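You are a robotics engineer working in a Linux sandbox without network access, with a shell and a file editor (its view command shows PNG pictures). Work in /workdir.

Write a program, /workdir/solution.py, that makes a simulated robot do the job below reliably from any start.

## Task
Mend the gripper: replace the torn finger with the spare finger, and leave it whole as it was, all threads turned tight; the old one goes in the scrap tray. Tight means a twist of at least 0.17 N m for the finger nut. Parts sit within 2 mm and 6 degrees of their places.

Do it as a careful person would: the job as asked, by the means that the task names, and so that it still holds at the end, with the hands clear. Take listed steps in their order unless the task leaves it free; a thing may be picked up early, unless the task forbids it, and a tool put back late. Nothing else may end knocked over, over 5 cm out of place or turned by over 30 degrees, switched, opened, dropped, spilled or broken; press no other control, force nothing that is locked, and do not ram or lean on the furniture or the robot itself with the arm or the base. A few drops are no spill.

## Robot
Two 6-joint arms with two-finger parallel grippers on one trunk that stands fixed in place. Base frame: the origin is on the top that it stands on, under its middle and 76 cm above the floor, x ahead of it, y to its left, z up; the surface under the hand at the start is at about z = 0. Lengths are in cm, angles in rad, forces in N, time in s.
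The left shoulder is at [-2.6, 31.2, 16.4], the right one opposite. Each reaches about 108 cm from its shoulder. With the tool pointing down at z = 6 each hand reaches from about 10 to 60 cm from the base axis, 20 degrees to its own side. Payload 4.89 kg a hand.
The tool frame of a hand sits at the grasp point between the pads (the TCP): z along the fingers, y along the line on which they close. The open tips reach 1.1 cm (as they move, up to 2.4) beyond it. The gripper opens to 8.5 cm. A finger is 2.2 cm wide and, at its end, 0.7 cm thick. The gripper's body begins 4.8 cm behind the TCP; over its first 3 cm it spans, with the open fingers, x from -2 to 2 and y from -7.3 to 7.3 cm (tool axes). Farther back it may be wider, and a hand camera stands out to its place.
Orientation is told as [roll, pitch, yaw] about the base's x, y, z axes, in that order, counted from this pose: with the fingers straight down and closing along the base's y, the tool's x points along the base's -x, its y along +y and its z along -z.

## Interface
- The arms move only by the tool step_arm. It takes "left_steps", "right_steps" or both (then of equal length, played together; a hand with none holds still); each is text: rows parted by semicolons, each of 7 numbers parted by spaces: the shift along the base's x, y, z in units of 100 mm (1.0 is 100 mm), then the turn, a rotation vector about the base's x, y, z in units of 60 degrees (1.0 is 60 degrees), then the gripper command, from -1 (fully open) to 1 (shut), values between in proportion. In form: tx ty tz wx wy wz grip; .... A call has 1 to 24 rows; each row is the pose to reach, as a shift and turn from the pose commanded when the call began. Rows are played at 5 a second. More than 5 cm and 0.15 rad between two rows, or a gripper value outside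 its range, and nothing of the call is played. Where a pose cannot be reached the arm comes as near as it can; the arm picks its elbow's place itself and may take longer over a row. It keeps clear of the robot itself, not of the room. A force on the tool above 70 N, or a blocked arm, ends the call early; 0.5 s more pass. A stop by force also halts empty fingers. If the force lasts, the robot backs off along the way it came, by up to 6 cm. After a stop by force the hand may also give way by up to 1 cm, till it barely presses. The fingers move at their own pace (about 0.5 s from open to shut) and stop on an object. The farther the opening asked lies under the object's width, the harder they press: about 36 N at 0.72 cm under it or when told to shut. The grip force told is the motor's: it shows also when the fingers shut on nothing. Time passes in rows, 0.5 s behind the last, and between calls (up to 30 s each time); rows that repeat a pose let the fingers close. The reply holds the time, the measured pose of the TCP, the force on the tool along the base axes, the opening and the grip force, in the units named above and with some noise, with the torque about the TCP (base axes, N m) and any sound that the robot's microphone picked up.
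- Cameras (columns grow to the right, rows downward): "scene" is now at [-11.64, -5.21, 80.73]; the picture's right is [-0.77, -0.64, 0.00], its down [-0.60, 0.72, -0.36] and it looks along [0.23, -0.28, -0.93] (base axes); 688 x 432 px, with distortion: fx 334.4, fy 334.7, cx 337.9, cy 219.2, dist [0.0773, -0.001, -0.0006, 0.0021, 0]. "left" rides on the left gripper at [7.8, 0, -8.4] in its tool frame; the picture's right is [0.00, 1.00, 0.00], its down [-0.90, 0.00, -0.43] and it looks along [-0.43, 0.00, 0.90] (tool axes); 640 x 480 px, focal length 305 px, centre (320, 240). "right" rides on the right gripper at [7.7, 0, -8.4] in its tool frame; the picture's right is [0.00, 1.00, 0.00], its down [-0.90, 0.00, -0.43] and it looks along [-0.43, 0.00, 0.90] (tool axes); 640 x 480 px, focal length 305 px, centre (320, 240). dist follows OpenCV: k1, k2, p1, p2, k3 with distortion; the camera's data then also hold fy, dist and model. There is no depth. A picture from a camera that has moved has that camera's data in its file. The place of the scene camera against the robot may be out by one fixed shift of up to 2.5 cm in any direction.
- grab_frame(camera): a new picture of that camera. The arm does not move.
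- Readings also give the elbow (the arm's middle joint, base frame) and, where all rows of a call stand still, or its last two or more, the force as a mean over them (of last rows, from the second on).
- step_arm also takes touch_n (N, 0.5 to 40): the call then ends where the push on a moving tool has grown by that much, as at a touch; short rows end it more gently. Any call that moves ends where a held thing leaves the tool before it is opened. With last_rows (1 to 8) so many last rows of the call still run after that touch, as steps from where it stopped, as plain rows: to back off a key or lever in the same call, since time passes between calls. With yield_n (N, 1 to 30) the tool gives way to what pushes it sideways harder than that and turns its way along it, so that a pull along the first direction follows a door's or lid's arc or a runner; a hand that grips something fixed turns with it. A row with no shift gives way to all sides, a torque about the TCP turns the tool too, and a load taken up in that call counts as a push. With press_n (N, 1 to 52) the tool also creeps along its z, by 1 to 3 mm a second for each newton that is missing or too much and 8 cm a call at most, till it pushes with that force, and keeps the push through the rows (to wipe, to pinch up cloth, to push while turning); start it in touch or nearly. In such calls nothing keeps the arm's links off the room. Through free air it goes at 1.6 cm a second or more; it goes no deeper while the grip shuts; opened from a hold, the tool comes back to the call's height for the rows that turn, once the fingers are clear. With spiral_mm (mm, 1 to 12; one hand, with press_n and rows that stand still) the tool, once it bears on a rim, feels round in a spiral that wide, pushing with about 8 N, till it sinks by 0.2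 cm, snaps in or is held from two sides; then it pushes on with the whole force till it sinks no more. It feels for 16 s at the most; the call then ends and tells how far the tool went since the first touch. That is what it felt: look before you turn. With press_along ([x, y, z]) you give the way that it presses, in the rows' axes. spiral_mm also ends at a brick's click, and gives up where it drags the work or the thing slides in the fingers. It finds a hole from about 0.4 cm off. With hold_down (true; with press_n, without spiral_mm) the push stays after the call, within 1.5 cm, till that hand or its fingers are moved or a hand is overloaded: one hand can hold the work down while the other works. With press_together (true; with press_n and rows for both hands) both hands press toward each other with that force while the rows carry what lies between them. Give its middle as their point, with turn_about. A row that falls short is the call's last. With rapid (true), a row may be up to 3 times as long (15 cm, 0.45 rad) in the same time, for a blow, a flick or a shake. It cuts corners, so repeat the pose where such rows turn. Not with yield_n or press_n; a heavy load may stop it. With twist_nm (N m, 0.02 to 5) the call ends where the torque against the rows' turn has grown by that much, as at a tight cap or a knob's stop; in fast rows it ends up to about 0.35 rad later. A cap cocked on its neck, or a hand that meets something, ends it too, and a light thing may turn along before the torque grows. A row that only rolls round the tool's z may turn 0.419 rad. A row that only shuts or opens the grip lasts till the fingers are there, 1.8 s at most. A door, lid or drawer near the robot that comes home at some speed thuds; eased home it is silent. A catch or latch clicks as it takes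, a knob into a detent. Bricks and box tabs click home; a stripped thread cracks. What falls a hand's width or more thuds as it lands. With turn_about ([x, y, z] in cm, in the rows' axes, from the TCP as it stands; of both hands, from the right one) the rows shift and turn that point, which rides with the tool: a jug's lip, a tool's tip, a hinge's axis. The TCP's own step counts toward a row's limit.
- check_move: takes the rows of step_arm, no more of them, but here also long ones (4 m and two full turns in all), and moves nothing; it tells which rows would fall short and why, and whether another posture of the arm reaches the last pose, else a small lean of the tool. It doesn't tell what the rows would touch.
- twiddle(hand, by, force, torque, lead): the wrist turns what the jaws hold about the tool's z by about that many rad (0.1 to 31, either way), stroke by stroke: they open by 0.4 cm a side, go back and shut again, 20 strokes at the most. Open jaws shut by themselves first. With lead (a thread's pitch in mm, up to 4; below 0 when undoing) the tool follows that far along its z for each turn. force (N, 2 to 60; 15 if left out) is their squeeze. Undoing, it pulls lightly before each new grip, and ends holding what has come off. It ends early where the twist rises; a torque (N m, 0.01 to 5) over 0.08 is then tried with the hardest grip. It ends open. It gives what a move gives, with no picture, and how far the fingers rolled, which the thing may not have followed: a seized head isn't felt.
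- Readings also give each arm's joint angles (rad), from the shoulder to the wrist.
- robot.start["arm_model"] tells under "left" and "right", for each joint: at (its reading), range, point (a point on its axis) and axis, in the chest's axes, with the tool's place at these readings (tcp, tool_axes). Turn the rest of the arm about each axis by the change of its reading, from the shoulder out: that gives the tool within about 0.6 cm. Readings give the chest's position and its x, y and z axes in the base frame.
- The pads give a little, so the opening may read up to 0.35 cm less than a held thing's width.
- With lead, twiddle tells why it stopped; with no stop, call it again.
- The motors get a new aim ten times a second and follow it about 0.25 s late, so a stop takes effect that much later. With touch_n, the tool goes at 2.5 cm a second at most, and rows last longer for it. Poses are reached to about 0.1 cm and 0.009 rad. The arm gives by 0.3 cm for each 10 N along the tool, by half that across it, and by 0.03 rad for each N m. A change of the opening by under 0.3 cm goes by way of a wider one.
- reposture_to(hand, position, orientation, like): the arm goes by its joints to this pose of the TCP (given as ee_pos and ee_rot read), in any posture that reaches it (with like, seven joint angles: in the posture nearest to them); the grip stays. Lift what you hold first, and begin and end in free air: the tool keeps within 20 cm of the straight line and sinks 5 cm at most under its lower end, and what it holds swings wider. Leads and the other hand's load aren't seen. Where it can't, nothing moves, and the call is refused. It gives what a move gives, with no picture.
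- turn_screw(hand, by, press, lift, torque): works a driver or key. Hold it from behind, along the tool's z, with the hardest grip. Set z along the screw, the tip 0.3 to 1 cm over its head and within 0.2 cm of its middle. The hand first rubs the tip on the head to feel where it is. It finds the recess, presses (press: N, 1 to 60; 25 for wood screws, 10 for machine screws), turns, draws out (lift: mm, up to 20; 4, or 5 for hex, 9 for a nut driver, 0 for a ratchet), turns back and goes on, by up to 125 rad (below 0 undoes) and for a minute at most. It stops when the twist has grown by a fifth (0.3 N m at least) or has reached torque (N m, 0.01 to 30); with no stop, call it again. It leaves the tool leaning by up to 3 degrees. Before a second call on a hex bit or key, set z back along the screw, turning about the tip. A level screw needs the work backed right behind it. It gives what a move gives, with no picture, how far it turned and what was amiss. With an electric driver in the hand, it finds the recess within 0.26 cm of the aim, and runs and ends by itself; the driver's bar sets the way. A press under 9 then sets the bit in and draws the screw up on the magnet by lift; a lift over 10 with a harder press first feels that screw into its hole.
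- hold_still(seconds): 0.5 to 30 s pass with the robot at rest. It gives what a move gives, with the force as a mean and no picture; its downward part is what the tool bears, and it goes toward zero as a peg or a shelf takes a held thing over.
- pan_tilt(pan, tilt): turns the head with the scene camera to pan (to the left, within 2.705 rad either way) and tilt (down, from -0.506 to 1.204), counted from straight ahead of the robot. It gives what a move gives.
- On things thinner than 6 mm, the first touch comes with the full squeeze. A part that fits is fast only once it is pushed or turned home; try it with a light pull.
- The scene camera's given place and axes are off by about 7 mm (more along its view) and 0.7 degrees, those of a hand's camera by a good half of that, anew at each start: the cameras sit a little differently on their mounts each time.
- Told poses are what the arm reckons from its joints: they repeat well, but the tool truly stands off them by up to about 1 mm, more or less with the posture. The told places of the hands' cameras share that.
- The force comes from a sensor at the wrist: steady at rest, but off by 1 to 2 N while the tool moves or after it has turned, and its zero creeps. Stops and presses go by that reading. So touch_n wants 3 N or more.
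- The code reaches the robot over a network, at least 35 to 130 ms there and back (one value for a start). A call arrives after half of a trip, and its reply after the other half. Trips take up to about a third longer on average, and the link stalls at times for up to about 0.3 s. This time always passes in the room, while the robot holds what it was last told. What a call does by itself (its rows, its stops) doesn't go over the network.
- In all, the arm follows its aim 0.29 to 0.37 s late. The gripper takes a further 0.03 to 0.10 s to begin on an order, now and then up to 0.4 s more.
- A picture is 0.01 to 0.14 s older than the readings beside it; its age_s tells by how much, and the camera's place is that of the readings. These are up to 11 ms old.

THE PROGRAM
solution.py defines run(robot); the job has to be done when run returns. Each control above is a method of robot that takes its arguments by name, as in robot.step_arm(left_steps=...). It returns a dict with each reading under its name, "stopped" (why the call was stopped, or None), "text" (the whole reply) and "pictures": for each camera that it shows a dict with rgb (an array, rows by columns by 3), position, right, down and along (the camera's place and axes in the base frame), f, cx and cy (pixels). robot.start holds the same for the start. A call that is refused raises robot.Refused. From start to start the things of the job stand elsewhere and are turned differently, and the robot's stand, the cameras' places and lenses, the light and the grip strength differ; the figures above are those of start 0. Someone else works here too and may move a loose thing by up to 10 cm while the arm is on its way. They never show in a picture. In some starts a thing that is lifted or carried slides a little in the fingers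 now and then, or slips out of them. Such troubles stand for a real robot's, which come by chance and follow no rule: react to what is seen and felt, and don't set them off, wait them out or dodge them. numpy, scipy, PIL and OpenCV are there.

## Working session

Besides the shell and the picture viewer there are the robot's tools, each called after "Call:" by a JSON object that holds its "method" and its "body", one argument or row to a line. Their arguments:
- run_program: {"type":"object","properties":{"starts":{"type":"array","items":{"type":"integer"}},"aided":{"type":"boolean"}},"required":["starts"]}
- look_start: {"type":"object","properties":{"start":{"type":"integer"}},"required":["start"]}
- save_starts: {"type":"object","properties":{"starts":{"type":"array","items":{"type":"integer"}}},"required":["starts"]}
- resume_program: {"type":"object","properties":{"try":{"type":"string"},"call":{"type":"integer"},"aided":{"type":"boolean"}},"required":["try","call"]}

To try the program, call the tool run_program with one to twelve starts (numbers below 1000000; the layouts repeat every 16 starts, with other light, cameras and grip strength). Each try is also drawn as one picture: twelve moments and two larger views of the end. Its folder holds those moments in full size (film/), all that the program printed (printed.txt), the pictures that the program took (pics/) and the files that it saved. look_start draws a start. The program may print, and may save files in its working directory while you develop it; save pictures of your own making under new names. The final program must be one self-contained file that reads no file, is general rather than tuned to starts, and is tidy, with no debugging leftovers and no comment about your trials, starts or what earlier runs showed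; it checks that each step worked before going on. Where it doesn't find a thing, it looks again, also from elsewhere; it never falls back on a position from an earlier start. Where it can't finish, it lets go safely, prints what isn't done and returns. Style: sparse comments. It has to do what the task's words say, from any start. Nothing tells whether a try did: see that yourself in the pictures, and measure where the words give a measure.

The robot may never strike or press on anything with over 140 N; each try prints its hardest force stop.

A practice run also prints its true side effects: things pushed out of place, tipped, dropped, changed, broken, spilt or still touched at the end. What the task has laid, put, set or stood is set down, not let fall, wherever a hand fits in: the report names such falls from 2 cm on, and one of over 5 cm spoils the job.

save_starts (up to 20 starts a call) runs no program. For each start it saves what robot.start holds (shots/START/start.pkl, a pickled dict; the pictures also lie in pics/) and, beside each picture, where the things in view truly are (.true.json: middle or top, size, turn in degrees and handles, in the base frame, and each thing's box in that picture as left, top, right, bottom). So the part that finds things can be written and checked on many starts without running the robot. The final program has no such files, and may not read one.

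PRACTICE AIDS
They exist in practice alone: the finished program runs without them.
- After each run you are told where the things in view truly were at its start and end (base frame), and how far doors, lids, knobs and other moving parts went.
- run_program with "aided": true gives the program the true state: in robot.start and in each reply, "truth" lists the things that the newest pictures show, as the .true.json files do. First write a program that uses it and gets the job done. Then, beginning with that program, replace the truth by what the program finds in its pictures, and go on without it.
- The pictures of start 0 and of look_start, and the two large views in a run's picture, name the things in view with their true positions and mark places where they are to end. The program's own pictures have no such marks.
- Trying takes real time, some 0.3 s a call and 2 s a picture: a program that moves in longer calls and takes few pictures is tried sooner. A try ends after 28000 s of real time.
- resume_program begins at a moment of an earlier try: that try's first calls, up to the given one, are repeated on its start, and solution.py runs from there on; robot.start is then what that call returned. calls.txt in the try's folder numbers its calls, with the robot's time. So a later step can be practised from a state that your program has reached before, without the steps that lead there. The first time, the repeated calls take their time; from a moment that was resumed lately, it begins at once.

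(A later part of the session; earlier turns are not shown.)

```bash
cd /workdir && ls -la . dev runs && cat dev/base.py
```

```text
.:
total 40
drwxr-xr-x  7 agent agent 4096 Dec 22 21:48 .
drwxr-xr-x 22 root  root  4096 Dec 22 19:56 ..
drwxr-xr-x  2 agent agent 4096 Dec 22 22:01 dev
drwxr-xr-x  2 agent agent 4096 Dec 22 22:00 pics
drwxr-xr-x  8 agent agent 4096 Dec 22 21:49 runs
drwxr-xr-x 26 agent agent 4096 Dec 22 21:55 shots
-rw-r--r--  1 agent agent 4277 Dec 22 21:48 solution.py
drwxr-xr-x  3 agent agent 4096 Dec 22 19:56 start0

dev:
total 68
drwxr-xr-x 2 agent agent  4096 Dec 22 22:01 .
drwxr-xr-x 7 agent agent  4096 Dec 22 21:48 ..
-rw-r--r-- 1 agent agent  3013 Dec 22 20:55 base.py
-rw-r--r-- 1 agent agent  2799 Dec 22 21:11 geo0.py
-rw-r--r-- 1 agent agent  4627 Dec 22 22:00 geo1.py
-rw-r--r-- 1 agent agent   734 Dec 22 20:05 mont.py
-rw-r--r-- 1 agent agent  1837 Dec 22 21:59 off.py
-rw-r--r-- 1 agent agent 25596 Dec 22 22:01 p1_vision.py
-rw-r--r-- 1 agent agent  1557 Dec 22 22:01 t1.py
-rw-r--r-- 1 agent agent  4069 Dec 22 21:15 vis.py

runs:
total 32
drwxr-xr-x 8 agent agent 4096 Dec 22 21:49 .
drwxr-xr-x 7 agent agent 4096 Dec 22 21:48 ..
drwxr-xr-x 3 agent agent 4096 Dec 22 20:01 002_start1
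drwxr-xr-x 4 agent agent 4096 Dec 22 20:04 003_start1
drwxr-xr-x 4 agent agent 4096 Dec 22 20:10 004_start1
drwxr-xr-x 4 agent agent 4096 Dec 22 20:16 005_start1
drwxr-xr-x 4 agent agent 4096 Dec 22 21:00 006_start1
drwxr-xr-x 4 agent agent 4096 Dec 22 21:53 007_start1
import numpy as np, cv2, pickle
from scipy.spatial.transform import Rotation as Rot
R0 = np.diag([-1.0, 1.0, -1.0])
def rpy2R(r): return Rot.from_euler('xyz', r).as_matrix() @ R0
def R2rpy(R): return Rot.from_matrix(R @ R0.T).as_euler('xyz')
class Arm:
    def __init__(s, robot, side):
        s.robot, s.side = robot, side
        s.r = robot.start
        s.p = np.array(s.r[side+'_ee_pos'], float); s.R = rpy2R(s.r[side+'_ee_rot']); s.g = -1.0
    def rows(s, p, R, g=None, step=4.0, rstep=0.13):
        g = s.g if g is None else g
        d = np.array(p, float) - s.p; w = Rot.from_matrix(R @ s.R.T).as_rotvec()
        n = int(max(1, np.ceil(np.linalg.norm(d)/step), np.ceil(np.linalg.norm(w)/rstep)))
        return d, w, n, g
    def fmt(s, rows): return '; '.join(' '.join('%.5f' % v for v in list(np.array(d)/10)+list(np.array(w)/(np.pi/3))+[g]) for d, w, g in rows)
    def move(s, p=None, R=None, g=None, step=4.0, rstep=0.13, hold=0, **kw):
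        p = s.p if p is None else np.array(p, float); R = s.R if R is None else R
        while True:
            d, w, n, g = s.rows(p, R, g, step, rstep)
            m = min(n, 24-hold)
            rows = [(d*(i+1)/n, w*(i+1)/n, g) for i in range(m)]
            rows += [rows[-1]]*hold
            s.r = s.robot.step_arm(**{s.side+'_steps': s.fmt(rows)}, **kw)
            s.p = s.p + d*m/n; s.R = Rot.from_rotvec(w*m/n).as_matrix() @ s.R; s.g = g
            if s.r['stopped']:
                s.sync(); return s.r
            if m == n: return s.r
    def sync(s):
        s.p = np.array(s.r[s.side+'_ee_pos'], float); s.R = rpy2R(s.r[s.side+'_ee_rot'])
    def check(s, p, R):
        d, w, n, g = s.rows(p, R)
        return s.robot.check_move(**{s.side+'_steps': s.fmt([(d, w, g)])})
def yawR(yaw, pitch=0.0, roll=0.0): return rpy2R([roll, pitch, yaw])
def brief(r, side='left'):
    keep = [l for l in r['text'].split('\n') if not l.startswith(('chest','head', 'left' if side=='right' else 'right'))]
    print(' | '.join(keep).replace(side+'_',''), 'STOP:', r['stopped'])
def park(robot, Rr):
    ax = np.array([6.0, -42.0])
    v = Rr.p[:2]-ax; a0 = np.arctan2(v[1], v[0]); r0 = np.hypot(*v)
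    j1 = robot.start['right_joint angles'][0]
    def at(j, r, z):
        a = j+np.arcsin(13.3/r); return [ax[0]+r*np.cos(a), ax[1]+r*np.sin(a), z]
    Rr.move(at(j1, r0, 50), yawR(0))
    for r in np.linspace(r0, 24, 4)[1:]:
        Rr.move(at(j1, r, 50))
    brief(Rr.r,'right')
    for j in np.linspace(j1, 2.4, 7)[1:]:
        Rr.move(at(j, 24, 50), yawR(j-j1)); 
    brief(Rr.r,'right')
def tr(r, names=('finger nut','torn finger','spare finger')):
    print('   T', '; '.join(f"{t['name']} {t['centre']} {t['yaw']} {t['tilt']} {t['foot_top_z']}" for t in r.get('truth', []) if t['name'] in names))
def brief(r, side='left'):
    keep = [l for l in r['text'].split('\n') if not l.startswith(('chest','head', 'left' if side=='right' else 'right')) and 'joint' not in l[:14] and 'elbow' not in l[:14]]
    print(' | '.join(keep).replace(side+'_',''))
```

```bash
cd /workdir && cat dev/p1_vision.py
```

```text
"""Replace the torn finger of a bench-mounted gripper with the spare one.

Lengths are in cm. Poses are 4x4 matrices in the base frame unless named otherwise.
"""
from functools import cached_property, lru_cache
from itertools import combinations, product

import cv2
import numpy as np
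from scipy.ndimage import map_coordinates
from scipy.spatial.transform import Rotation

EX, EY, EZ = np.eye(3)
TOOL_DOWN = np.diag([-1.0, 1.0, -1.0])
METAL, HOLE, CREASE, ORANGE, BLUE, RED = range(6)


class Failure(Exception):
    pass


class Blocked(Failure):
    pass


class Slipped(Failure):
    pass


# ---------------------------------------------------------------- geometry

def unit(v):
    v = np.asarray(v, float)
    return v / (np.linalg.norm(v, axis=-1, keepdims=True) + 1e-12)


def turn(w):
    return Rotation.from_rotvec(w).as_matrix()


def rotvec(R):
    return Rotation.from_matrix(R).as_rotvec()


def swing(a, b):
    """Shortest rotation that takes the direction a to b."""
    axis = np.cross(a, b)
    return turn(unit(axis) * np.arctan2(np.linalg.norm(axis), a @ b))


def pose(p=(0, 0, 0), R=np.eye(3)):
    T = np.eye(4)
    T[:3, :3], T[:3, 3] = R, p
    return T


def inv(T):
    return pose(-T[:3, :3].T @ T[:3, 3], T[:3, :3].T)


def apply(T, X):
    return np.asarray(X, float) @ T[:3, :3].T + T[:3, 3]


def shifted(T, d):
    return pose(T[:3, 3] + d, T[:3, :3])


def turned(T, R, about):
    return pose(about + R @ (T[:3, 3] - about), R @ T[:3, :3])


def lean(T):
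    """Angle between the z axis of a pose and straight up."""
    return np.arccos(np.clip(T[2, 2], -1, 1))


def ramp(x, low, high):
    return np.clip((x - low) / (high - low), 0, 1)


class Boxes:
    def __init__(self, *corners):
        c = np.array(corners, float).reshape(-1, 2, 3)
        self.lo, self.hi = c.min(1), c.max(1)

    def hide(self, eye, X, grow=0.0):
        d = (X - eye)[:, None]
        d = np.where(np.abs(d) < 1e-9, 1e-9, d)
        a, b = (self.lo - grow - eye) / d, (self.hi + grow - eye) / d
        near, far = np.minimum(a, b).max(2), np.maximum(a, b).min(2)
        return ((near < far) & (near < 1) & (far > 0)).any(1)

    def distance(self, X):
        q = np.maximum(self.lo - X[:, None], X[:, None] - self.hi)
        return (np.linalg.norm(np.maximum(q, 0), axis=2) + np.minimum(q.max(2), 0)).min(1)

    @cached_property
    def skin(self):
        points = []
        for lo, hi in zip(self.lo, self.hi):
            step = 0.7 if (hi - lo).max() < 5 else 1.4
            axes = [np.linspace(a, b, int((b - a) / step) + 2) for a, b in zip(lo, hi)]
            X = np.array(list(product(*axes)))
            points.append(X[((X == lo) | (X == hi)).any(1)])
        return np.vstack(points)


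class Pegs:
    """Upright cylinders on the z axis, each given as radius, bottom, top."""

    def __init__(self, *pegs):
        self.r, self.z0, self.z1 = np.array(pegs, float).T

    def hide(self, eye, X, grow=0.0):
        d = X - eye
        a, b = (d[:, :2] ** 2).sum(1)[:, None] + 1e-12, (d[:, :2] @ eye[:2])[:, None]
        root = np.sqrt(np.maximum(b * b - a * (eye[:2] @ eye[:2] - (self.r + grow) ** 2), 0))
        dz = np.where(np.abs(d[:, 2:]) < 1e-9, 1e-9, d[:, 2:])
        u, v = (self.z0 - grow - eye[2]) / dz, (self.z1 + grow - eye[2]) / dz
        near = np.maximum((-b - root) / a, np.minimum(u, v))
        far = np.minimum((-b + root) / a, np.maximum(u, v))
        return ((near < far) & (near < 1) & (far > 0)).any(1)

    def distance(self, X):
        q = np.stack([np.hypot(X[:, :1], X[:, 1:2]) - self.r,
                      np.maximum(self.z0 - X[:, 2:], X[:, 2:] - self.z1)], 2)
        return (np.linalg.norm(np.maximum(q, 0), axis=2) + np.minimum(q.max(2), 0)).min(1)

    @cached_property
    def skin(self):
        return np.array([(r * np.cos(a), r * np.sin(a), z) for r, z0, z1 in zip(self.r, self.z0, self.z1)
                         for z in (z0, z1) for a in np.arange(24) * np.pi / 12])


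# ---------------------------------------------------------------- shapes
# An edge sample is a row: point, the normals of the two faces that meet there, their two colours.
# A face sample is a row: point, normal, colour.

def edge_line(a, b, n1, n2, colours, count):
    s = (np.arange(count)[:, None] + 1) / (count + 1)
    return np.hstack([np.array(a) * (1 - s) + np.array(b) * s, np.tile(np.r_[n1, n2, colours], (count, 1))])


def edge_ring(x, radius, z, up, colour, count):
    a = np.arange(count) * 2 * np.pi / count
    out = np.c_[np.cos(a), np.sin(a), 0 * a]
    return np.hstack([radius * out + [x, 0, z], np.tile(up * EZ, (count, 1)),
                      -out if colour == HOLE else out, np.full((count, 2), colour)])


def face_grid(xs, ys, zs, normal, colour):
    return np.array([np.r_[p, normal, colour] for p in product(xs, ys, zs)])


def tool_tip(gap):
    return np.sqrt(5.75 ** 2 - (gap / 2 - 0.57) ** 2) - 3.3


@lru_cache(None)
def jaws(gap):
    """The robot's own fingers in the tool frame."""
    h, tip = gap / 2, tool_tip(gap)
    boxes = []
    for s in (1, -1):
        boxes += [((-1.1, s * h, tip - 3.75), (1.1, s * (h + 0.75), tip)),
                  ((-0.9, s * (h + 0.7), tip - 3.75), (0.9, s * (h + 1.5), tip - 1.0))]
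        for k in range(4):
            z0, z1 = np.interp([k, k + 1], [0, 4], [tip - 3.7, -7.8])
            inner = np.interp(k + 1, [1, 4], [h + 0.1, 0.7])
            outer = np.interp(k + 1, [0, 1.6, 4], [h + 2.0, h + 3.4, 7.0])
            boxes.append(((-1.9, s * inner, z0), (1.9, s * outer, z1)))
    return Boxes(*boxes, ((-2, -4, -7.8), (2, 4, -4.8)))


WRIST = Boxes(((-3.8, -4.2, -26), (3.8, 4.2, -7.8)), ((3.8, -2.6, -12.5), (10.2, 2.6, -7.2)))


class Shape:
    solid = None
    up_ways = (EZ,)
    yaws = 48

    @cached_property
    def middle(self):
        return (self.solid.skin.min(0) + self.solid.skin.max(0)) / 2

    def resting(self, up, yaw, xy):
        """Pose on the bench with its own direction `up` upward and its middle over xy."""
        R = turn(yaw * EZ) @ (swing(up, EZ) if up[2] > -0.999 else TOOL_DOWN)
        return pose(np.r_[xy - (R @ self.middle)[:2], -(self.solid.skin @ R[2]).min()], R)

    def edges(self, eye):
        return self.fixed_edges


class Finger(Shape):
    """Origin under the stud hole, x toward the toe of the foot, z up the blade."""
    TOE, PIN, BACK, HEEL, FRONT = 0.9, -2.2, -3.7, -4.7, -5.04
    HALF, FOOT, PAD, TOP = 0.9, 0.8, 2.0, 4.85
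    colour = ORANGE
    solid = Boxes(((TOE, -HALF, 0), (HEEL, HALF, FOOT)), ((BACK, -HALF, 0), (HEEL, HALF, TOP)),
                  ((BACK, -HALF, PAD), (FRONT, HALF, TOP)))
    up_ways = (EZ, EY, -EY, unit((1, 0, 0.16)), unit((-4.05, 0, -4.6)))
    # Grips: point, closing axis, width.
    grips = (((-4.3, 0, 3.8), EY, 1.8), ((-4.36, 0, 3.7), EX, 1.33), ((-2.6, 0, 0.4), EY, 1.8),
             ((-1.4, 0, 0.4), EZ, 0.8))

    def __init__(self, name, worn):
        self.name, self.worn = name, worn
        toe, back, heel, front = self.TOE, self.BACK, self.HEEL, self.FRONT
        w, foot, pad, top = self.HALF, self.FOOT, self.PAD, self.TOP
        metal, cap, rubber = (METAL, METAL), (ORANGE, METAL), (ORANGE, ORANGE)
        E = [edge_line((toe, -w, foot), (toe, w, foot), EZ, EX, metal, 9),
             edge_line((toe, -w, 0), (toe, w, 0), -EZ, EX, metal, 4),
             edge_line((heel, -w, 0), (heel, w, 0), -EZ, -EX, metal, 4),
             edge_line((back, -w, foot), (back, w, foot), EZ, EX, (CREASE, CREASE), 9),
             edge_line((back - 0.01, -w, top - 0.06), (back - 0.01, w, top - 0.06), EZ, EX, cap, 9),
             edge_line((front, -w, top), (front, w, top), EZ, -EX, rubber, 9),
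             edge_line((front, -w, pad), (front, w, pad), -EX, -EZ, rubber, 6)]
        F = [face_grid((-4.7, -4.35, -4), (-0.5, 0, 0.5), [top], EZ, ORANGE),
             face_grid([front], (-0.5, 0, 0.5), (2.5, 3.4, 4.3), -EX, ORANGE)]
        for s in (1, -1):
            y, side = s * w, s * EY
            E += [edge_line((toe, y, foot), (back, y, foot), EZ, side, metal, 12),
                  edge_line((toe, y, 0), (heel, y, 0), -EZ, side, metal, 12),
                  edge_line((back, y, foot), (back, y, top), EX, side, metal, 9),
                  edge_line((heel, y, 0), (heel, y, pad), -EX, side, metal, 4),
                  edge_line((toe, y, 0), (toe, y, foot), EX, side, metal, 2),
                  edge_line((back, y, top), (front, y, top), EZ, side, cap, 5),
                  edge_line((front, y, pad), (front, y, top), -EX, side, rubber, 8)]
            F.append(face_grid([(front + heel) / 2], [y], (2.5, 3.1, 3.7, 4.3), side, ORANGE))
        for x, r in ((0, 0.375), (self.PIN, 0.31)):
            E += [edge_ring(x, r, foot, 1, HOLE, 12), edge_ring(x, r, 0, -1, HOLE, 12)]
        self.fixed_edges, self.faces = np.vstack(E), np.vstack(F)


class Nut(Shape):
    """Origin in the middle of the shank's end, z toward the knurled head."""
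    HEAD, SHANK, NECK, TOP = 1.145, 0.69, 2.2, 3.2
    name, colour, worn, yaws = "nut", BLUE, False, 24
    solid = Pegs((HEAD, NECK, TOP), (SHANK, 0, NECK))
    up_ways = (EZ, unit((1, 0, 0.205)), -EZ)

    def __init__(self):
        self.fixed_edges = np.vstack([edge_ring(0, self.HEAD, self.TOP, 1, BLUE, 48),
                                      edge_ring(0, self.HEAD, self.NECK, -1, BLUE, 32),
                                      edge_ring(0, self.SHANK, 0.05, -1, BLUE, 32)])
        F = [face_grid((-0.6, 0, 0.6), (-0.6, 0, 0.6), [self.TOP], EZ, BLUE)]
        for n in (EX, EY, -EX, -EY):
            F += [np.r_[r * n + z * EZ, n, BLUE] for r, z in ((self.HEAD, 2.7), (self.SHANK, 0.5), (self.SHANK, 1.4))]
            F.append(np.r_[0.9 * n + self.NECK * EZ, -EZ, BLUE])
        self.faces = np.vstack(F)

    def edges(self, eye):
        E = [self.fixed_edges]
        for (r, z0, z1), s in product(((self.HEAD, self.NECK, self.TOP), (self.SHANK, 0, self.NECK)), (1, -1)):
            a = np.arctan2(eye[1], eye[0]) + s * np.arccos(r / max(np.hypot(eye[0], eye[1]), r))
            out, fore = np.array([np.cos(a), np.sin(a), 0]), s * np.array([np.sin(a), -np.cos(a), 0])
            E.append(edge_line(r * out + z0 * EZ, r * out + z1 * EZ, unit(out + fore), unit(out - fore), (BLUE, BLUE), 5))
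        return np.vstack(E)


class Tray(Shape):
    name, colour, worn, FLOOR = "scrap tray", RED, False, 0.4
    solid = Boxes(((-6, -5, 0), (6, 5, FLOOR)), ((5.5, -5, 0), (6, 5, 2.8)), ((-5.5, -5, 0), (-6, 5, 2.8)),
                  ((-6, 4.5, 0), (6, 5, 2.8)), ((-6, -4.5, 0), (6, -5, 2.8)))
    fixed_edges = np.vstack([edge_line(c - along, c + along, up * EZ, unit(c * (1, 1, 0)), (RED, RED), 14)
                             for s, (up, z, less) in product((1, -1), ((1, 2.8, 0), (-1, 0, 0.4)))
                             for c, along in ((np.array([s * (6 - less), 0, z]), 4.3 * EY),
                                              (np.array([0, s * (5 - less), z]), 5.3 * EX))])
    faces = face_grid((-4, -2, 0, 2, 4), (-3, -1, 1, 3), [FLOOR], EZ, RED)


NUT, TRAY = Nut(), Tray()
SPARE, TORN = Finger("spare finger", False), Finger("torn finger", True)
STUD = 0.8      # how far the stud stands above a finger's foot
ENGAGE = 0.6    # how far the nut travels on its thread


def gripper_body(half_span, seat):
    """The gripper under repair without its fingers: origin on the bench under its middle, x along its stroke."""
    return Boxes(((-6.3, -4.1, 0), (6.3, 4.1, 0.7)), ((-half_span - 1.1, -2.4, 0), (half_span + 1.1, 2.4, seat - 0.8)),
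                 ((-half_span - 1.1, -1.2, 0), (half_span + 1.1, 1.2, seat - 0.02)))


# ---------------------------------------------------------------- vision

class View:
    """A picture with the told pose of its camera and what stands in the way."""

    def __init__(self, picture, screens=()):
        self.rgb = np.asarray(picture["rgb"], np.float32)[..., :3]
        axes = np.array([picture["right"], picture["down"], picture["along"]], float).T
        self.told = pose(picture["position"], Rotation.from_matrix(axes).as_matrix())
        self.f = np.array([picture["f"], picture.get("fy", picture["f"])], float)
        self.centre = np.array([picture["cx"], picture["cy"]], float)
        self.k1 = picture["dist"][0] if "dist" in picture else 0.0
        self.screens = list(screens)
        self.offset = np.eye(4)

    @property
    def camera(self):
        return self.told @ self.offset

    def project(self, X):
        c = apply(inv(self.camera), X)
        xy = c[..., :2] / np.maximum(c[..., 2:], 0.1)
        return self.centre + self.f * xy * (1 + self.k1 * (xy ** 2).sum(-1, keepdims=True))

    def on_plane(self, uv, z):
        xy = (np.asarray(uv) - self.centre) / self.f
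        ray = self.camera[:3, :3] @ np.r_[xy / (1 + self.k1 * (xy @ xy)), 1]
        return self.camera[:3, 3] + ray * (z - self.camera[2, 3]) / min(ray[2], -0.05)

    def shows(self, X):
        uv = self.project(X)
        seen = ((uv > 5) & (uv < np.array(self.rgb.shape[1::-1]) - 6)).all(1)
        for solid, T in self.screens:
            seen &= ~solid.hide(apply(inv(T), self.camera[:3, 3]), apply(inv(T), X), -0.03)
        return seen

    @cached_property
    def maps(self):
        """Log brightness, and per colour how surely a pixel has it."""
        r, g, b = np.moveaxis(cv2.GaussianBlur(self.rgb, (0, 0), 0.8), 2, 0)
        warm, hue = (r - b) / (r + 20), (g - b) / np.maximum(r - b, 1)
        return {METAL: np.log((r + g + b) / 3 + 12),
                ORANGE: ramp(warm, 0.38, 0.5) * ramp(hue, 0.1, 0.2) * ramp(hue, 0.75, 0.62),
                BLUE: ramp((b - np.maximum(r, g)) / (b + 20), 0.18, 0.27),
                RED: ramp((r - np.maximum(g, b)) / (r + 20), 0.26, 0.38) * ramp(hue, 0.27, 0.17)}

    def read(self, colour, uv):
        image = self.maps[colour]
        ij = np.clip(np.rint(uv).astype(int), 0, np.array(image.shape[::-1]) - 1)
        return image[ij[..., 1], ij[..., 0]]

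    def blobs(self, mask, z, small, large):
        """Centres of the patches in a mask whose area at height z lies between two bounds."""
        _, _, stats, centres = cv2.connectedComponentsWithStats(mask.astype(np.uint8))
        found = []
        for stat, uv in zip(stats[1:], centres[1:]):
            if stat[4] >= 8:
                depth = apply(inv(self.camera), self.on_plane(uv, z))[2]
                if small < stat[4] * (depth / self.f[0]) ** 2 < large:
                    found.append(uv)
        return found


class Outline:
    """The edges of a shape that a view should show, with the colour on their inner side."""

    def __init__(self, view, shape, T):
        eye = apply(inv(T), view.camera[:3, 3])
        E = shape.edges(eye)
        sight = unit(eye - E[:, :3])
        f1, f2 = (E[:, 3:6] * sight).sum(1), (E[:, 6:9] * sight).sum(1)
        up1, up2 = E[:, 3:6] @ T[2, :3], E[:, 6:9] @ T[2, :3]
        both, hole = np.minimum(f1, f2) > 0.03, E[:, 9] == HOLE
        first = np.where(both, (E[:, 9] != E[:, 10]) | (up1 > up2), f1 > f2) | hole
        colour = np.where(first, E[:, 9], E[:, 10]).astype(int)
        keep = np.where(first, f1, f2) > np.where(hole, 0.5, 0.06)
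        keep &= ~(both & (E[:, 9] == E[:, 10]) & (colour >= ORANGE))
        keep &= (both | (colour != CREASE)) & ~shape.solid.hide(eye, E[:, :3], -0.07)
        if shape.colour != ORANGE:
            keep &= ~shape.solid.hide(eye, E[:, :3] - 20 * sight, -0.04)
        keep[keep] = view.shows(apply(T, E[keep, :3]))
        E, first = E[keep], first[keep, None]
        self.points, self.colour = E[:, :3], colour[keep]
        # Steel shines only where it faces up.
        self.bright = (self.colour == METAL) & (np.where(first[:, 0], up1[keep], up2[keep]) > 0.6)
        self.sure = self.bright | (self.colour != METAL)
        self.uv = view.project(apply(T, self.points))
        along = unit(view.project(apply(T, self.points + 0.01 * np.cross(E[:, 3:6], E[:, 6:9]))) - self.uv)
        face, other = np.where(first, E[:, 3:6], E[:, 6:9]), np.where(first, E[:, 6:9], E[:, 3:6])
        away = view.project(apply(T, self.points + 0.01 * (other - face * (face * other).sum(1, keepdims=True)))) - self.uv
        self.normal = along[:, ::-1] * (1, -1)
        self.normal *= np.where((self.normal * away).sum(1, keepdims=True) < 0, -1, 1)

    def match(self, view, reach):
        """Offsets in pixels to the nearest strong edges, and which of them were found."""
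        s = np.arange(-reach - 1.5, reach + 1.6, 0.5)
        n = self.normal[:, None, None]
        Q = self.uv[:, None, None] + s[:, None, None] * n + np.array([[-1], [0], [1]]) * n[..., ::-1] * (1, -1)
        C = np.stack([map_coordinates(view.rgb[..., c], [Q[..., 1], Q[..., 0]], order=1, mode="nearest").mean(2)
                      for c in range(3)], 2)
        drop, s = C[:, :-4] - C[:, 4:], s[2:-2]
        raw, weight = np.abs(drop.mean(2)), np.tile(np.exp(-0.5 * (s / reach) ** 2), (len(drop), 1))
        for colour, mix in ((ORANGE, (1, 0, -1)), (BLUE, (-1, 0, 1)), (RED, (1, -1, 0))):
            rows = self.colour == colour
            if rows.any():
                raw[rows] = drop[rows] @ mix
                weight[rows] *= 0.1 + view.read(colour, Q[rows, :-4, 1]) * (1 - 0.8 * view.read(colour, Q[rows, 4:, 1] + n[rows, 0]))
        peak = (raw[:, 1:-1] >= raw[:, :-2]) & (raw[:, 1:-1] >= raw[:, 2:])
        i, rows = np.argmax((raw * weight)[:, 1:-1] * peak, 1) + 1, np.arange(len(raw))
        # A hole's chamfer may be bright or dark; its outer edge is the first one met.
        outer = peak & (raw[:, 1:-1] > np.maximum(10, 0.25 * raw.max(1, keepdims=True)))
        i = np.where((self.colour == HOLE) & outer.any(1), outer.argmax(1) + 1, i)
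        a, b, c = raw[rows, i - 1], raw[rows, i], raw[rows, i + 1]
        return s[i] + 0.25 * (a - c) / (a - 2 * b + c - 1e-6), peak[rows, i - 1] & (b > 8)


def likeness(view, shape, T, shifts=np.zeros((1, 3))):
    """How well the picture agrees with the shape at T, from 0 to 1, for each of some small shifts."""
    line = Outline(view, shape, T)
    eye, F = apply(inv(T), view.camera[:3, 3]), shape.faces
    F = F[((F[:, 3:6] * unit(eye - F[:, :3])).sum(1) > 0.3) & ~shape.solid.hide(eye, F[:, :3], -0.04)]
    F = F[view.shows(apply(T, F[:, :3]))]
    uv = view.project(apply(T, line.points) + shifts[:, None])
    inner, outer = uv - 1.8 * line.normal, uv + 1.8 * line.normal

    def contrast(colour, rows):
        return view.read(colour, inner[:, rows]) - view.read(colour, outer[:, rows])

    def mean(values, least):
        return values.sum(1) / max(values.shape[1], least)

    fill = mean(view.read(shape.colour, view.project(apply(T, F[:, :3]) + shifts[:, None])), 4)
    rim = mean(contrast(shape.colour, line.colour == shape.colour), 12 if shape.colour == ORANGE else 24)
    if shape.colour != ORANGE:
        return 0.3 * fill + 0.7 * rim
    steel = mean(np.clip(contrast(METAL, line.bright) / 0.35, -1, 1), 24)
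    return 0.1 * fill + 0.15 * rim + 0.75 * steel if shape.worn else 0.25 * fill + 0.25 * rim + 0.5 * steel


def fit(views, things, reaches=(6, 3, 2, 1.5), calibrate=False):
    """Least-squares fit of outlines to edges. Each thing is (shape, pose, spread of 3 shifts and 3 turns).

    Blur makes outlines look wider, so their bloom is fitted too; with calibrate, also the camera's
    offset from its told pose. Returns the poses and the share of edges that agree.
    """
    poses = [T for _, T, _ in things]
    spread = np.concatenate([s for _, _, s in things] + [[0.2, 0.1], [0.5] * 3 + [0.01] * 3 if calibrate else [1e-6] * 6])
    gone = np.zeros(len(spread))
    gone[-6:] = np.r_[views[0].offset[:3, 3], rotvec(views[0].offset[:3, :3])] * calibrate
    share = 0.0
    for reach in reaches:
        pairs = []
        for view, (k, (shape, _, _)) in product(views, enumerate(things)):
            line = Outline(view, shape, poses[k])
            if len(line.points):
                pairs.append((view, k, line, *line.match(view, reach)))
        counted = sum(line.sure.sum() for _, _, line, _, _ in pairs)
        if not counted:
            return poses, 0.0
        for scale in (max(reach / 2, 0.6), max(reach / 4, 0.5), max(reach / 6, 0.5)):
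            A, rhs, agree = np.diag(spread ** -2.0), -gone / spread ** 2, 0
            for view, k, line, off, found in pairs:
                X, n = apply(poses[k], line.points), line.normal
                c = apply(inv(view.camera), X)
                grad = np.c_[n, -(n * c[:, :2]).sum(1) / c[:, 2]] * view.f[0] / c[:, 2:]
                world = grad @ view.camera[:3, :3].T
                J = np.zeros((len(X), len(spread)))
                J[:, 6 * k:6 * k + 6] = np.c_[world, np.cross(X - apply(poses[k], things[k][0].middle), world)]
                J[:, -8:] = np.c_[line.colour == METAL, line.colour >= ORANGE, -grad, -np.cross(c, grad)]
                miss = off + ((line.uv - view.project(X)) * n).sum(1) - J[:, -8:-6] @ gone[-8:-6]
                w = found * np.where(line.sure, 1, 0.3) / (1 + (miss / scale) ** 2) / (2 * scale) ** 2
                A, rhs = A + J.T @ (J * w[:, None]), rhs + J.T @ (w * miss)
                agree += (line.sure & found & (np.abs(miss) < 1)).sum()
            step = np.linalg.solve(A, rhs)
            gone, share = gone + step, agree / counted
            for k, (shape, _, _) in enumerate(things):
                d = step[6 * k:6 * k + 6]
                poses[k] = shifted(turned(poses[k], turn(d[3:]), apply(poses[k], shape.middle)), d[:3])
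            if calibrate:
                offset = views[0].offset @ pose(step[-6:-3], turn(step[-3:]))
                for view in views:
                    view.offset = offset
    return poses, share


FLAT = (2, 2, 0.1, 0.005, 0.005, 0.4)
FREE = (1, 1, 1, 0.3, 0.3, 0.3)


def spot_on_bench(view, shape, up_ways):
    """Poses on the bench at which the picture seems to show a shape, best first, each with its likeness."""
    large = {ORANGE: 12, BLUE: 14, RED: 260}[shape.colour]
    seeds = [(uv, True) for uv in view.blobs(view.maps[shape.colour] > 0.5, 2.5, large / 60, large)]
    if shape.colour == ORANGE:
        light = view.maps[METAL]
        ground = cv2.medianBlur(np.uint8(light * 40), 71) / 40
        seeds += [(uv, False) for uv in view.blobs((light > ground + 0.3) & (view.maps[ORANGE] < 0.5), 1, 1.5, 22)]
    span, count = (2.4, 9) if shape is TRAY else (0.6, 5)
    grid = np.array([(x, y, 0) for x, y in product(np.linspace(-span, span, count), repeat=2)])
    found = []
    for (uv, coloured), up in product(seeds, up_ways):
        if not view.shows(view.on_plane(uv, 2.5)[None])[0]:
            continue
        anchor = np.array([-4.6, 0, 4.2] if coloured else [-1.9, 0, 0.9]) if shape.colour == ORANGE else shape.middle
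        round_ = shape is NUT and abs(up[2]) > 0.99
        best = (-1, None)
        for yaw in np.arange(1 if round_ else shape.yaws) * 2 * np.pi / shape.yaws:
            T = shape.resting(up, yaw, np.zeros(2))
            at = apply(T, anchor)
            T = shifted(T, view.on_plane(uv, at[2]) - at)
            scores = likeness(view, shape, T, grid)
            if scores.max() > best[0]:
                best = scores.max(), shifted(T, grid[scores.argmax()])
        if best[0] > 0.3:
            (T,), share = fit([view], [(shape, best[1], FLAT)])
            found.append((0.6 * likeness(view, shape, T)[0] + 0.4 * share, T))
    return sorted(found, key=lambda item: -item[0])


def spot_nut_pair(view):
    """Two upright nuts at one height, as they stand on the gripper; each one's size tells its distance."""
    nuts = []
    mask = (view.maps[BLUE] > 0.5).astype(np.uint8)
    count, labels = cv2.connectedComponents(mask)
    inside = cv2.distanceTransform(mask, cv2.DIST_L2, 5)
    for k in range(1, count):
        depth_map = np.where(labels == k, inside, 0)
        radius = depth_map.max()
        if 5 < radius < 40:
            uv = np.array(np.unravel_index(depth_map.argmax(), mask.shape)[::-1])
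            head = apply(view.camera, np.r_[(uv - view.centre) / view.f, 1] * view.f[0] * NUT.HEAD / radius)
            (T,), share = fit([view], [(NUT, pose(head - 2.8 * EZ), (5, 5, 5, 0.002, 0.002, 0.002))], (6, 4, 3, 2, 1.5))
            if share > 0.6 and likeness(view, NUT, T)[0] > 0.6:
                nuts.append(T)
    for a, b in combinations(nuts, 2):
        d = a[:3, 3] - b[:3, 3]
        if abs(d[2]) < 2.5 and 9 < np.hypot(d[0], d[1]) < 16 and a[2, 3] > 3:
            return [a, b]
    return None


def spot_in_hand(view, shape, tool, guess):
    """Pose in the tool frame of a held part, which can only slide and pivot between the pads."""
    grid = np.array([(x, 0, z) for x, z in product(np.arange(-0.9, 1, 0.15), np.arange(-0.6, 1.6, 0.2))])
    told, screens = view.told, view.screens
    view.told, view.screens = inv(tool) @ told, [(screens[0][0], np.eye(4))]

    def refine(H):
        (H,), share = fit([view], [(shape, H, (0.5, 0.03, 0.5, 0.004, 0.2, 0.004))], (4, 3, 2, 1.5, 1.5))
        return share + 0.3 * colour_score(H).max(), H, share

    def colour_score(H, shifts=np.zeros((1, 3))):
        return likeness(view, shape, H, shifts)

    tries = [refine(guess)]
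    if tries[0][2] < 0.8:
        starts = []
        for pitch in np.radians(np.arange(-40, 41, 4)):
            H = turned(guess, turn(pitch * EY), 0.7 * EZ)
            scores = colour_score(H, grid)
            starts.append((scores.max(), shifted(H, grid[scores.argmax()])))
        tries += [refine(H) for _, H in sorted(starts, key=lambda item: -item[0])[:5]]
    view.told, view.screens = told, screens
    return max(tries, key=lambda item: item[0])[1:]
```

```bash
cd /workdir && cat dev/off.py dev/t1.py dev/mont.py && cat solution.py && ls runs/006 runs/006/pics | head -80
```

```text
import sys,json,time; sys.path.insert(0,'/workdir/dev')
from p1_vision import *
np.set_printoptions(precision=3,suppress=True,linewidth=170)
MOUNT=pose([7.68,0,-8.45],np.array([[0,1,0],[-.9023,0,-.431],[-.431,0,.9023]]).T)
MOUNT[:3,:3]=Rotation.from_matrix(MOUNT[:3,:3]).as_matrix()
def load(f,gap=8.5,off=None):
    j=json.load(open(f[:-4]+'.json')); j['rgb']=cv2.imread(f)[:,:,::-1]
    v=View(j); v.tool=v.told@inv(MOUNT); v.screens=[(jaws(gap),v.tool)]
    if off is not None: v.offset=off
    return v
def draw(v,things,boxes=(),crop=True,size=400):
    lines=[Outline(v,s,T) for s,T in things]
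    if crop:
        uv=np.vstack([v.project(apply(T,s.solid.skin)) for s,T in things]); c=(uv.min(0)+uv.max(0))/2; S=max(np.ptp(uv,axis=0).max()/2+12,30); W=H=size
    else: c=np.array([320,240.]); S=320; W,H=size,size*3//4
    z=W/2/S; o=np.array([W/2,H/2])
    im=cv2.warpAffine(v.rgb[:,:,::-1].astype(np.uint8),np.array([[z,0,o[0]-z*c[0]],[0,z,o[1]-z*c[1]]]),(W,H),flags=cv2.INTER_CUBIC)
    P=lambda p:tuple(np.clip(np.round((p-c)*z+o),-9999,9999).astype(int).tolist())
    for l in lines:
        for p,n,b in zip(l.uv,l.normal,l.bright): cv2.line(im,P(p),P(p+n*3/z),(0,255,255) if b else (0,255,0),1)
    for B,T in boxes:
        for lo,hi in zip(B.lo,B.hi):
            C=np.array(list(product(*zip(lo,hi)))); uv=v.project(apply(T,C))
            for i,k in combinations(range(8),2):
                if bin(i^k).count('1')==1: cv2.line(im,P(uv[i]),P(uv[k]),(255,0,255),1)
    return im
def sheet(tiles,cols,f='/workdir/pics/a.png'):
    tiles=list(tiles)
    while len(tiles)%cols: tiles.append(tiles[0]*0)
    cv2.imwrite(f,np.vstack([np.hstack(tiles[i:i+cols]) for i in range(0,len(tiles),cols)]))
def desc(s,T): return f"mid {apply(T,s.middle)} yaw {np.degrees(np.arctan2(T[1,0],T[0,0])):.1f} lean {np.degrees(lean(T)):.1f}"
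from off import *
R='/workdir/runs/004_start1/pics/'
v=load(R+'016_left.png'); t=time.time(); pair=spot_nut_pair(v); print(time.time()-t,[T[:3,3] for T in pair])
V=[v]
for n,g in (('018',8.5),('021',8.5),('023',8.5),('026',8.5),('031',3.9)):
    V.append(load(R+n+'_left.png',g,V[0].offset)); t=time.time()
    pair,share=fit(V,[(NUT,T,(1,1,1,.001,.001,.001)) for T in pair],(14,8,4,2,1.5),True)
    print(n,round(time.time()-t,2),share,[T[:3,3] for T in pair],V[0].offset[:3,3],rotvec(V[0].offset[:3,:3]))
off=pose([.168,.134,.55],turn([-.002,-.004,-.002]))
body=(gripper_body(6.1,6.6),pose([14,-11,0],turn(EZ*np.pi/2)))
for v in V[:0]:
    v.offset=off; v.screens.append(body)
    for s in (SPARE,TRAY):
        t=time.time(); f=spot_on_bench(v,s,[EZ]); print(s.name,round(time.time()-t,2),[(round(q,2),desc(s,T)) for q,T in f[:3]])
sheet([draw(v,[(NUT,T) for T in pair],[body,v.screens[0]],False,800) for v in (V[1],V[2],V[3],V[5])],2)
tiles=[]
H0=pose([4.3,0,4.4],np.diag([1.,-1,-1]))
for n,s in (('104',SPARE),('106',SPARE),('108',SPARE),('110',SPARE),('112',SPARE)):
    v=load(f'/workdir/runs/006_start1/pics/{n}_left.png',1.8,off); t=time.time()
    H,share=spot_in_hand(v,s,v.tool,H0); print(n,round(time.time()-t,2),round(share,2),H[:3,3],desc(s,v.tool@H)); tiles.append(draw(v,[(s,v.tool@H)]))
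v=load(f'/workdir/runs/005_start1/pics/054_left.png',2.3,off); H,share=spot_in_hand(v,NUT,v.tool,pose([0,0,3.3],np.diag([1.,-1,-1]))); print(share,H[:3,3],desc(NUT,v.tool@H)); tiles.append(draw(v,[(NUT,v.tool@H)]))
sheet(tiles,4,'/workdir/pics/b.png')
import sys,cv2,numpy as np
out=sys.argv[1]; cols=int(sys.argv[2]); sc=float(sys.argv[3])
ims=[]
for f in sys.argv[4:]:
    if ':' in f:
        n,b=f.split(':'); x0,y0,x1,y1=map(int,b.split(',')); im=cv2.imread(n)[y0:y1,x0:x1]
    else: n=f; im=cv2.imread(f)
    im=cv2.resize(im,None,fx=sc,fy=sc,interpolation=cv2.INTER_CUBIC if sc>1 else cv2.INTER_AREA)
    cv2.putText(im,'/'.join(n.split('/')[-3::2])[:-4],(3,14),0,0.45,(0,255,0),1)
    ims.append(im)
H=max(i.shape[0] for i in ims); W=max(i.shape[1] for i in ims)
ims=[cv2.copyMakeBorder(i,0,H-i.shape[0],0,W-i.shape[1],0) for i in ims]
while len(ims)%cols: ims.append(np.zeros_like(ims[0]))
cv2.imwrite(out,np.vstack([np.hstack(ims[i:i+cols]) for i in range(0,len(ims),cols)]))
import numpy as np, cv2, pickle
from scipy.spatial.transform import Rotation as Rot
R0 = np.diag([-1.0, 1.0, -1.0])
def rpy2R(r): return Rot.from_euler('xyz', r).as_matrix() @ R0
def R2rpy(R): return Rot.from_matrix(R @ R0.T).as_euler('xyz')
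class Arm:
    def __init__(s, robot, side):
        s.robot, s.side = robot, side
        s.r = robot.start
        s.p = np.array(s.r[side+'_ee_pos'], float); s.R = rpy2R(s.r[side+'_ee_rot']); s.g = -1.0
    def rows(s, p, R, g=None, step=4.0, rstep=0.13):
        g = s.g if g is None else g
        d = np.array(p, float) - s.p; w = Rot.from_matrix(R @ s.R.T).as_rotvec()
        n = int(max(1, np.ceil(np.linalg.norm(d)/step), np.ceil(np.linalg.norm(w)/rstep)))
        return d, w, n, g
    def fmt(s, rows): return '; '.join(' '.join('%.5f' % v for v in list(np.array(d)/10)+list(np.array(w)/(np.pi/3))+[g]) for d, w, g in rows)
    def move(s, p=None, R=None, g=None, step=4.0, rstep=0.13, hold=0, **kw):
        p = s.p if p is None else np.array(p, float); R = s.R if R is None else R
        while True:
            d, w, n, g = s.rows(p, R, g, step, rstep)
            m = min(n, 24-hold)
            rows = [(d*(i+1)/n, w*(i+1)/n, g) for i in range(m)]
            rows += [rows[-1]]*hold
            s.r = s.robot.step_arm(**{s.side+'_steps': s.fmt(rows)}, **kw)
            s.p = s.p + d*m/n; s.R = Rot.from_rotvec(w*m/n).as_matrix() @ s.R; s.g = g
            if s.r['stopped']:
                s.sync(); return s.r
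            if m == n: return s.r
    def sync(s):
        s.p = np.array(s.r[s.side+'_ee_pos'], float); s.R = rpy2R(s.r[s.side+'_ee_rot'])
    def check(s, p, R):
        d, w, n, g = s.rows(p, R)
        return s.robot.check_move(**{s.side+'_steps': s.fmt([(d, w, g)])})
def yawR(yaw, pitch=0.0, roll=0.0): return rpy2R([roll, pitch, yaw])
def brief(r, side='left'):
    keep = [l for l in r['text'].split('\n') if not l.startswith(('chest','head', 'left' if side=='right' else 'right'))]
    print(' | '.join(keep).replace(side+'_',''), 'STOP:', r['stopped'])
def park(robot, Rr):
    ax = np.array([6.0, -42.0])
    v = Rr.p[:2]-ax; a0 = np.arctan2(v[1], v[0]); r0 = np.hypot(*v)
    j1 = robot.start['right_joint angles'][0]
    def at(j, r, z):
        a = j+np.arcsin(13.3/r); return [ax[0]+r*np.cos(a), ax[1]+r*np.sin(a), z]
    Rr.move(at(j1, r0, 50), yawR(0))
    for r in np.linspace(r0, 24, 4)[1:]:
        Rr.move(at(j1, r, 50))
    brief(Rr.r,'right')
    for j in np.linspace(j1, 2.4, 7)[1:]:
        Rr.move(at(j, 24, 50), yawR(j-j1)); 
    brief(Rr.r,'right')
def tr(r, names=('finger nut','torn finger','spare finger')):
    print('   T', '; '.join(f"{t['name']} {t['centre']} {t['yaw']} {t['tilt']} {t['foot_top_z']}" for t in r.get('truth', []) if t['name'] in names))
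def brief(r, side='left'):
    keep = [l for l in r['text'].split('\n') if not l.startswith(('chest','head', 'left' if side=='right' else 'right')) and 'joint' not in l[:14] and 'elbow' not in l[:14]]
    print(' | '.join(keep).replace(side+'_',''))
def G(gap): return 1-2*gap/8.5
def run(robot):
    L = Arm(robot, 'left'); L.g = 1
    def go(p, R=None, pic=False, **k):
        r = L.move(p, R, **k); brief(r)
        if pic: tr(robot.grab_frame(camera='left'))
    for p, y in [((5.6,-9,4.4),-0.47),((7.6,-10,4.4),-0.47),((0.8,-15.3,4.4),-0.38),((2,-21,4.4),-0.5),((0,-29.3,4.4),-1.78),((4.8,-26.2,4.4),0.38),((2.6,-14.4,4.4),-2.67),((8,0,8),0),((5,0,20),0),((8,0,20),-3.1),((10,0,30),0),((14,0,30),0),((14,0,20),0),((0,-8,8),-1.57),((6,-33,5),0),((14,-22.7,11),1.57)]:
        print(p, y, L.check(p, yawR(y))['text'])
    go([14, -17.1, 15], yawR(0), hold=2, pic=True)
    e = np.array([14,-17.1,12.2]) - L.r['left_ee_pos']
    go(L.p+e, hold=2, pic=True)
    go(L.p-[0,0,1.2], step=0.05, touch_n=3, pic=True)
    go(None, g=G(3.2), hold=3, pic=True)
    for i in range(4):
        r = robot.twiddle(hand='left', by=31, force=15, torque=0.25, lead=1.0); brief(r)
        tr(robot.grab_frame(camera='left'))
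        if r['stopped']: break
    L.r = r; L.sync()
    go(None, g=1, hold=4)
    m0 = L.r['left_moment']
    go(None, R=Rot.from_rotvec([0,0,-0.3]).as_matrix()@L.R, rstep=0.013, twist_nm=0.2, pic=True)
    go(None, hold=3)
    go(None, g=G(3.2), hold=3, pic=True)
    robot.grab_frame(camera='scene')ls: cannot access 'runs/006': No such file or directory
ls: cannot access 'runs/006/pics': No such file or directory
```

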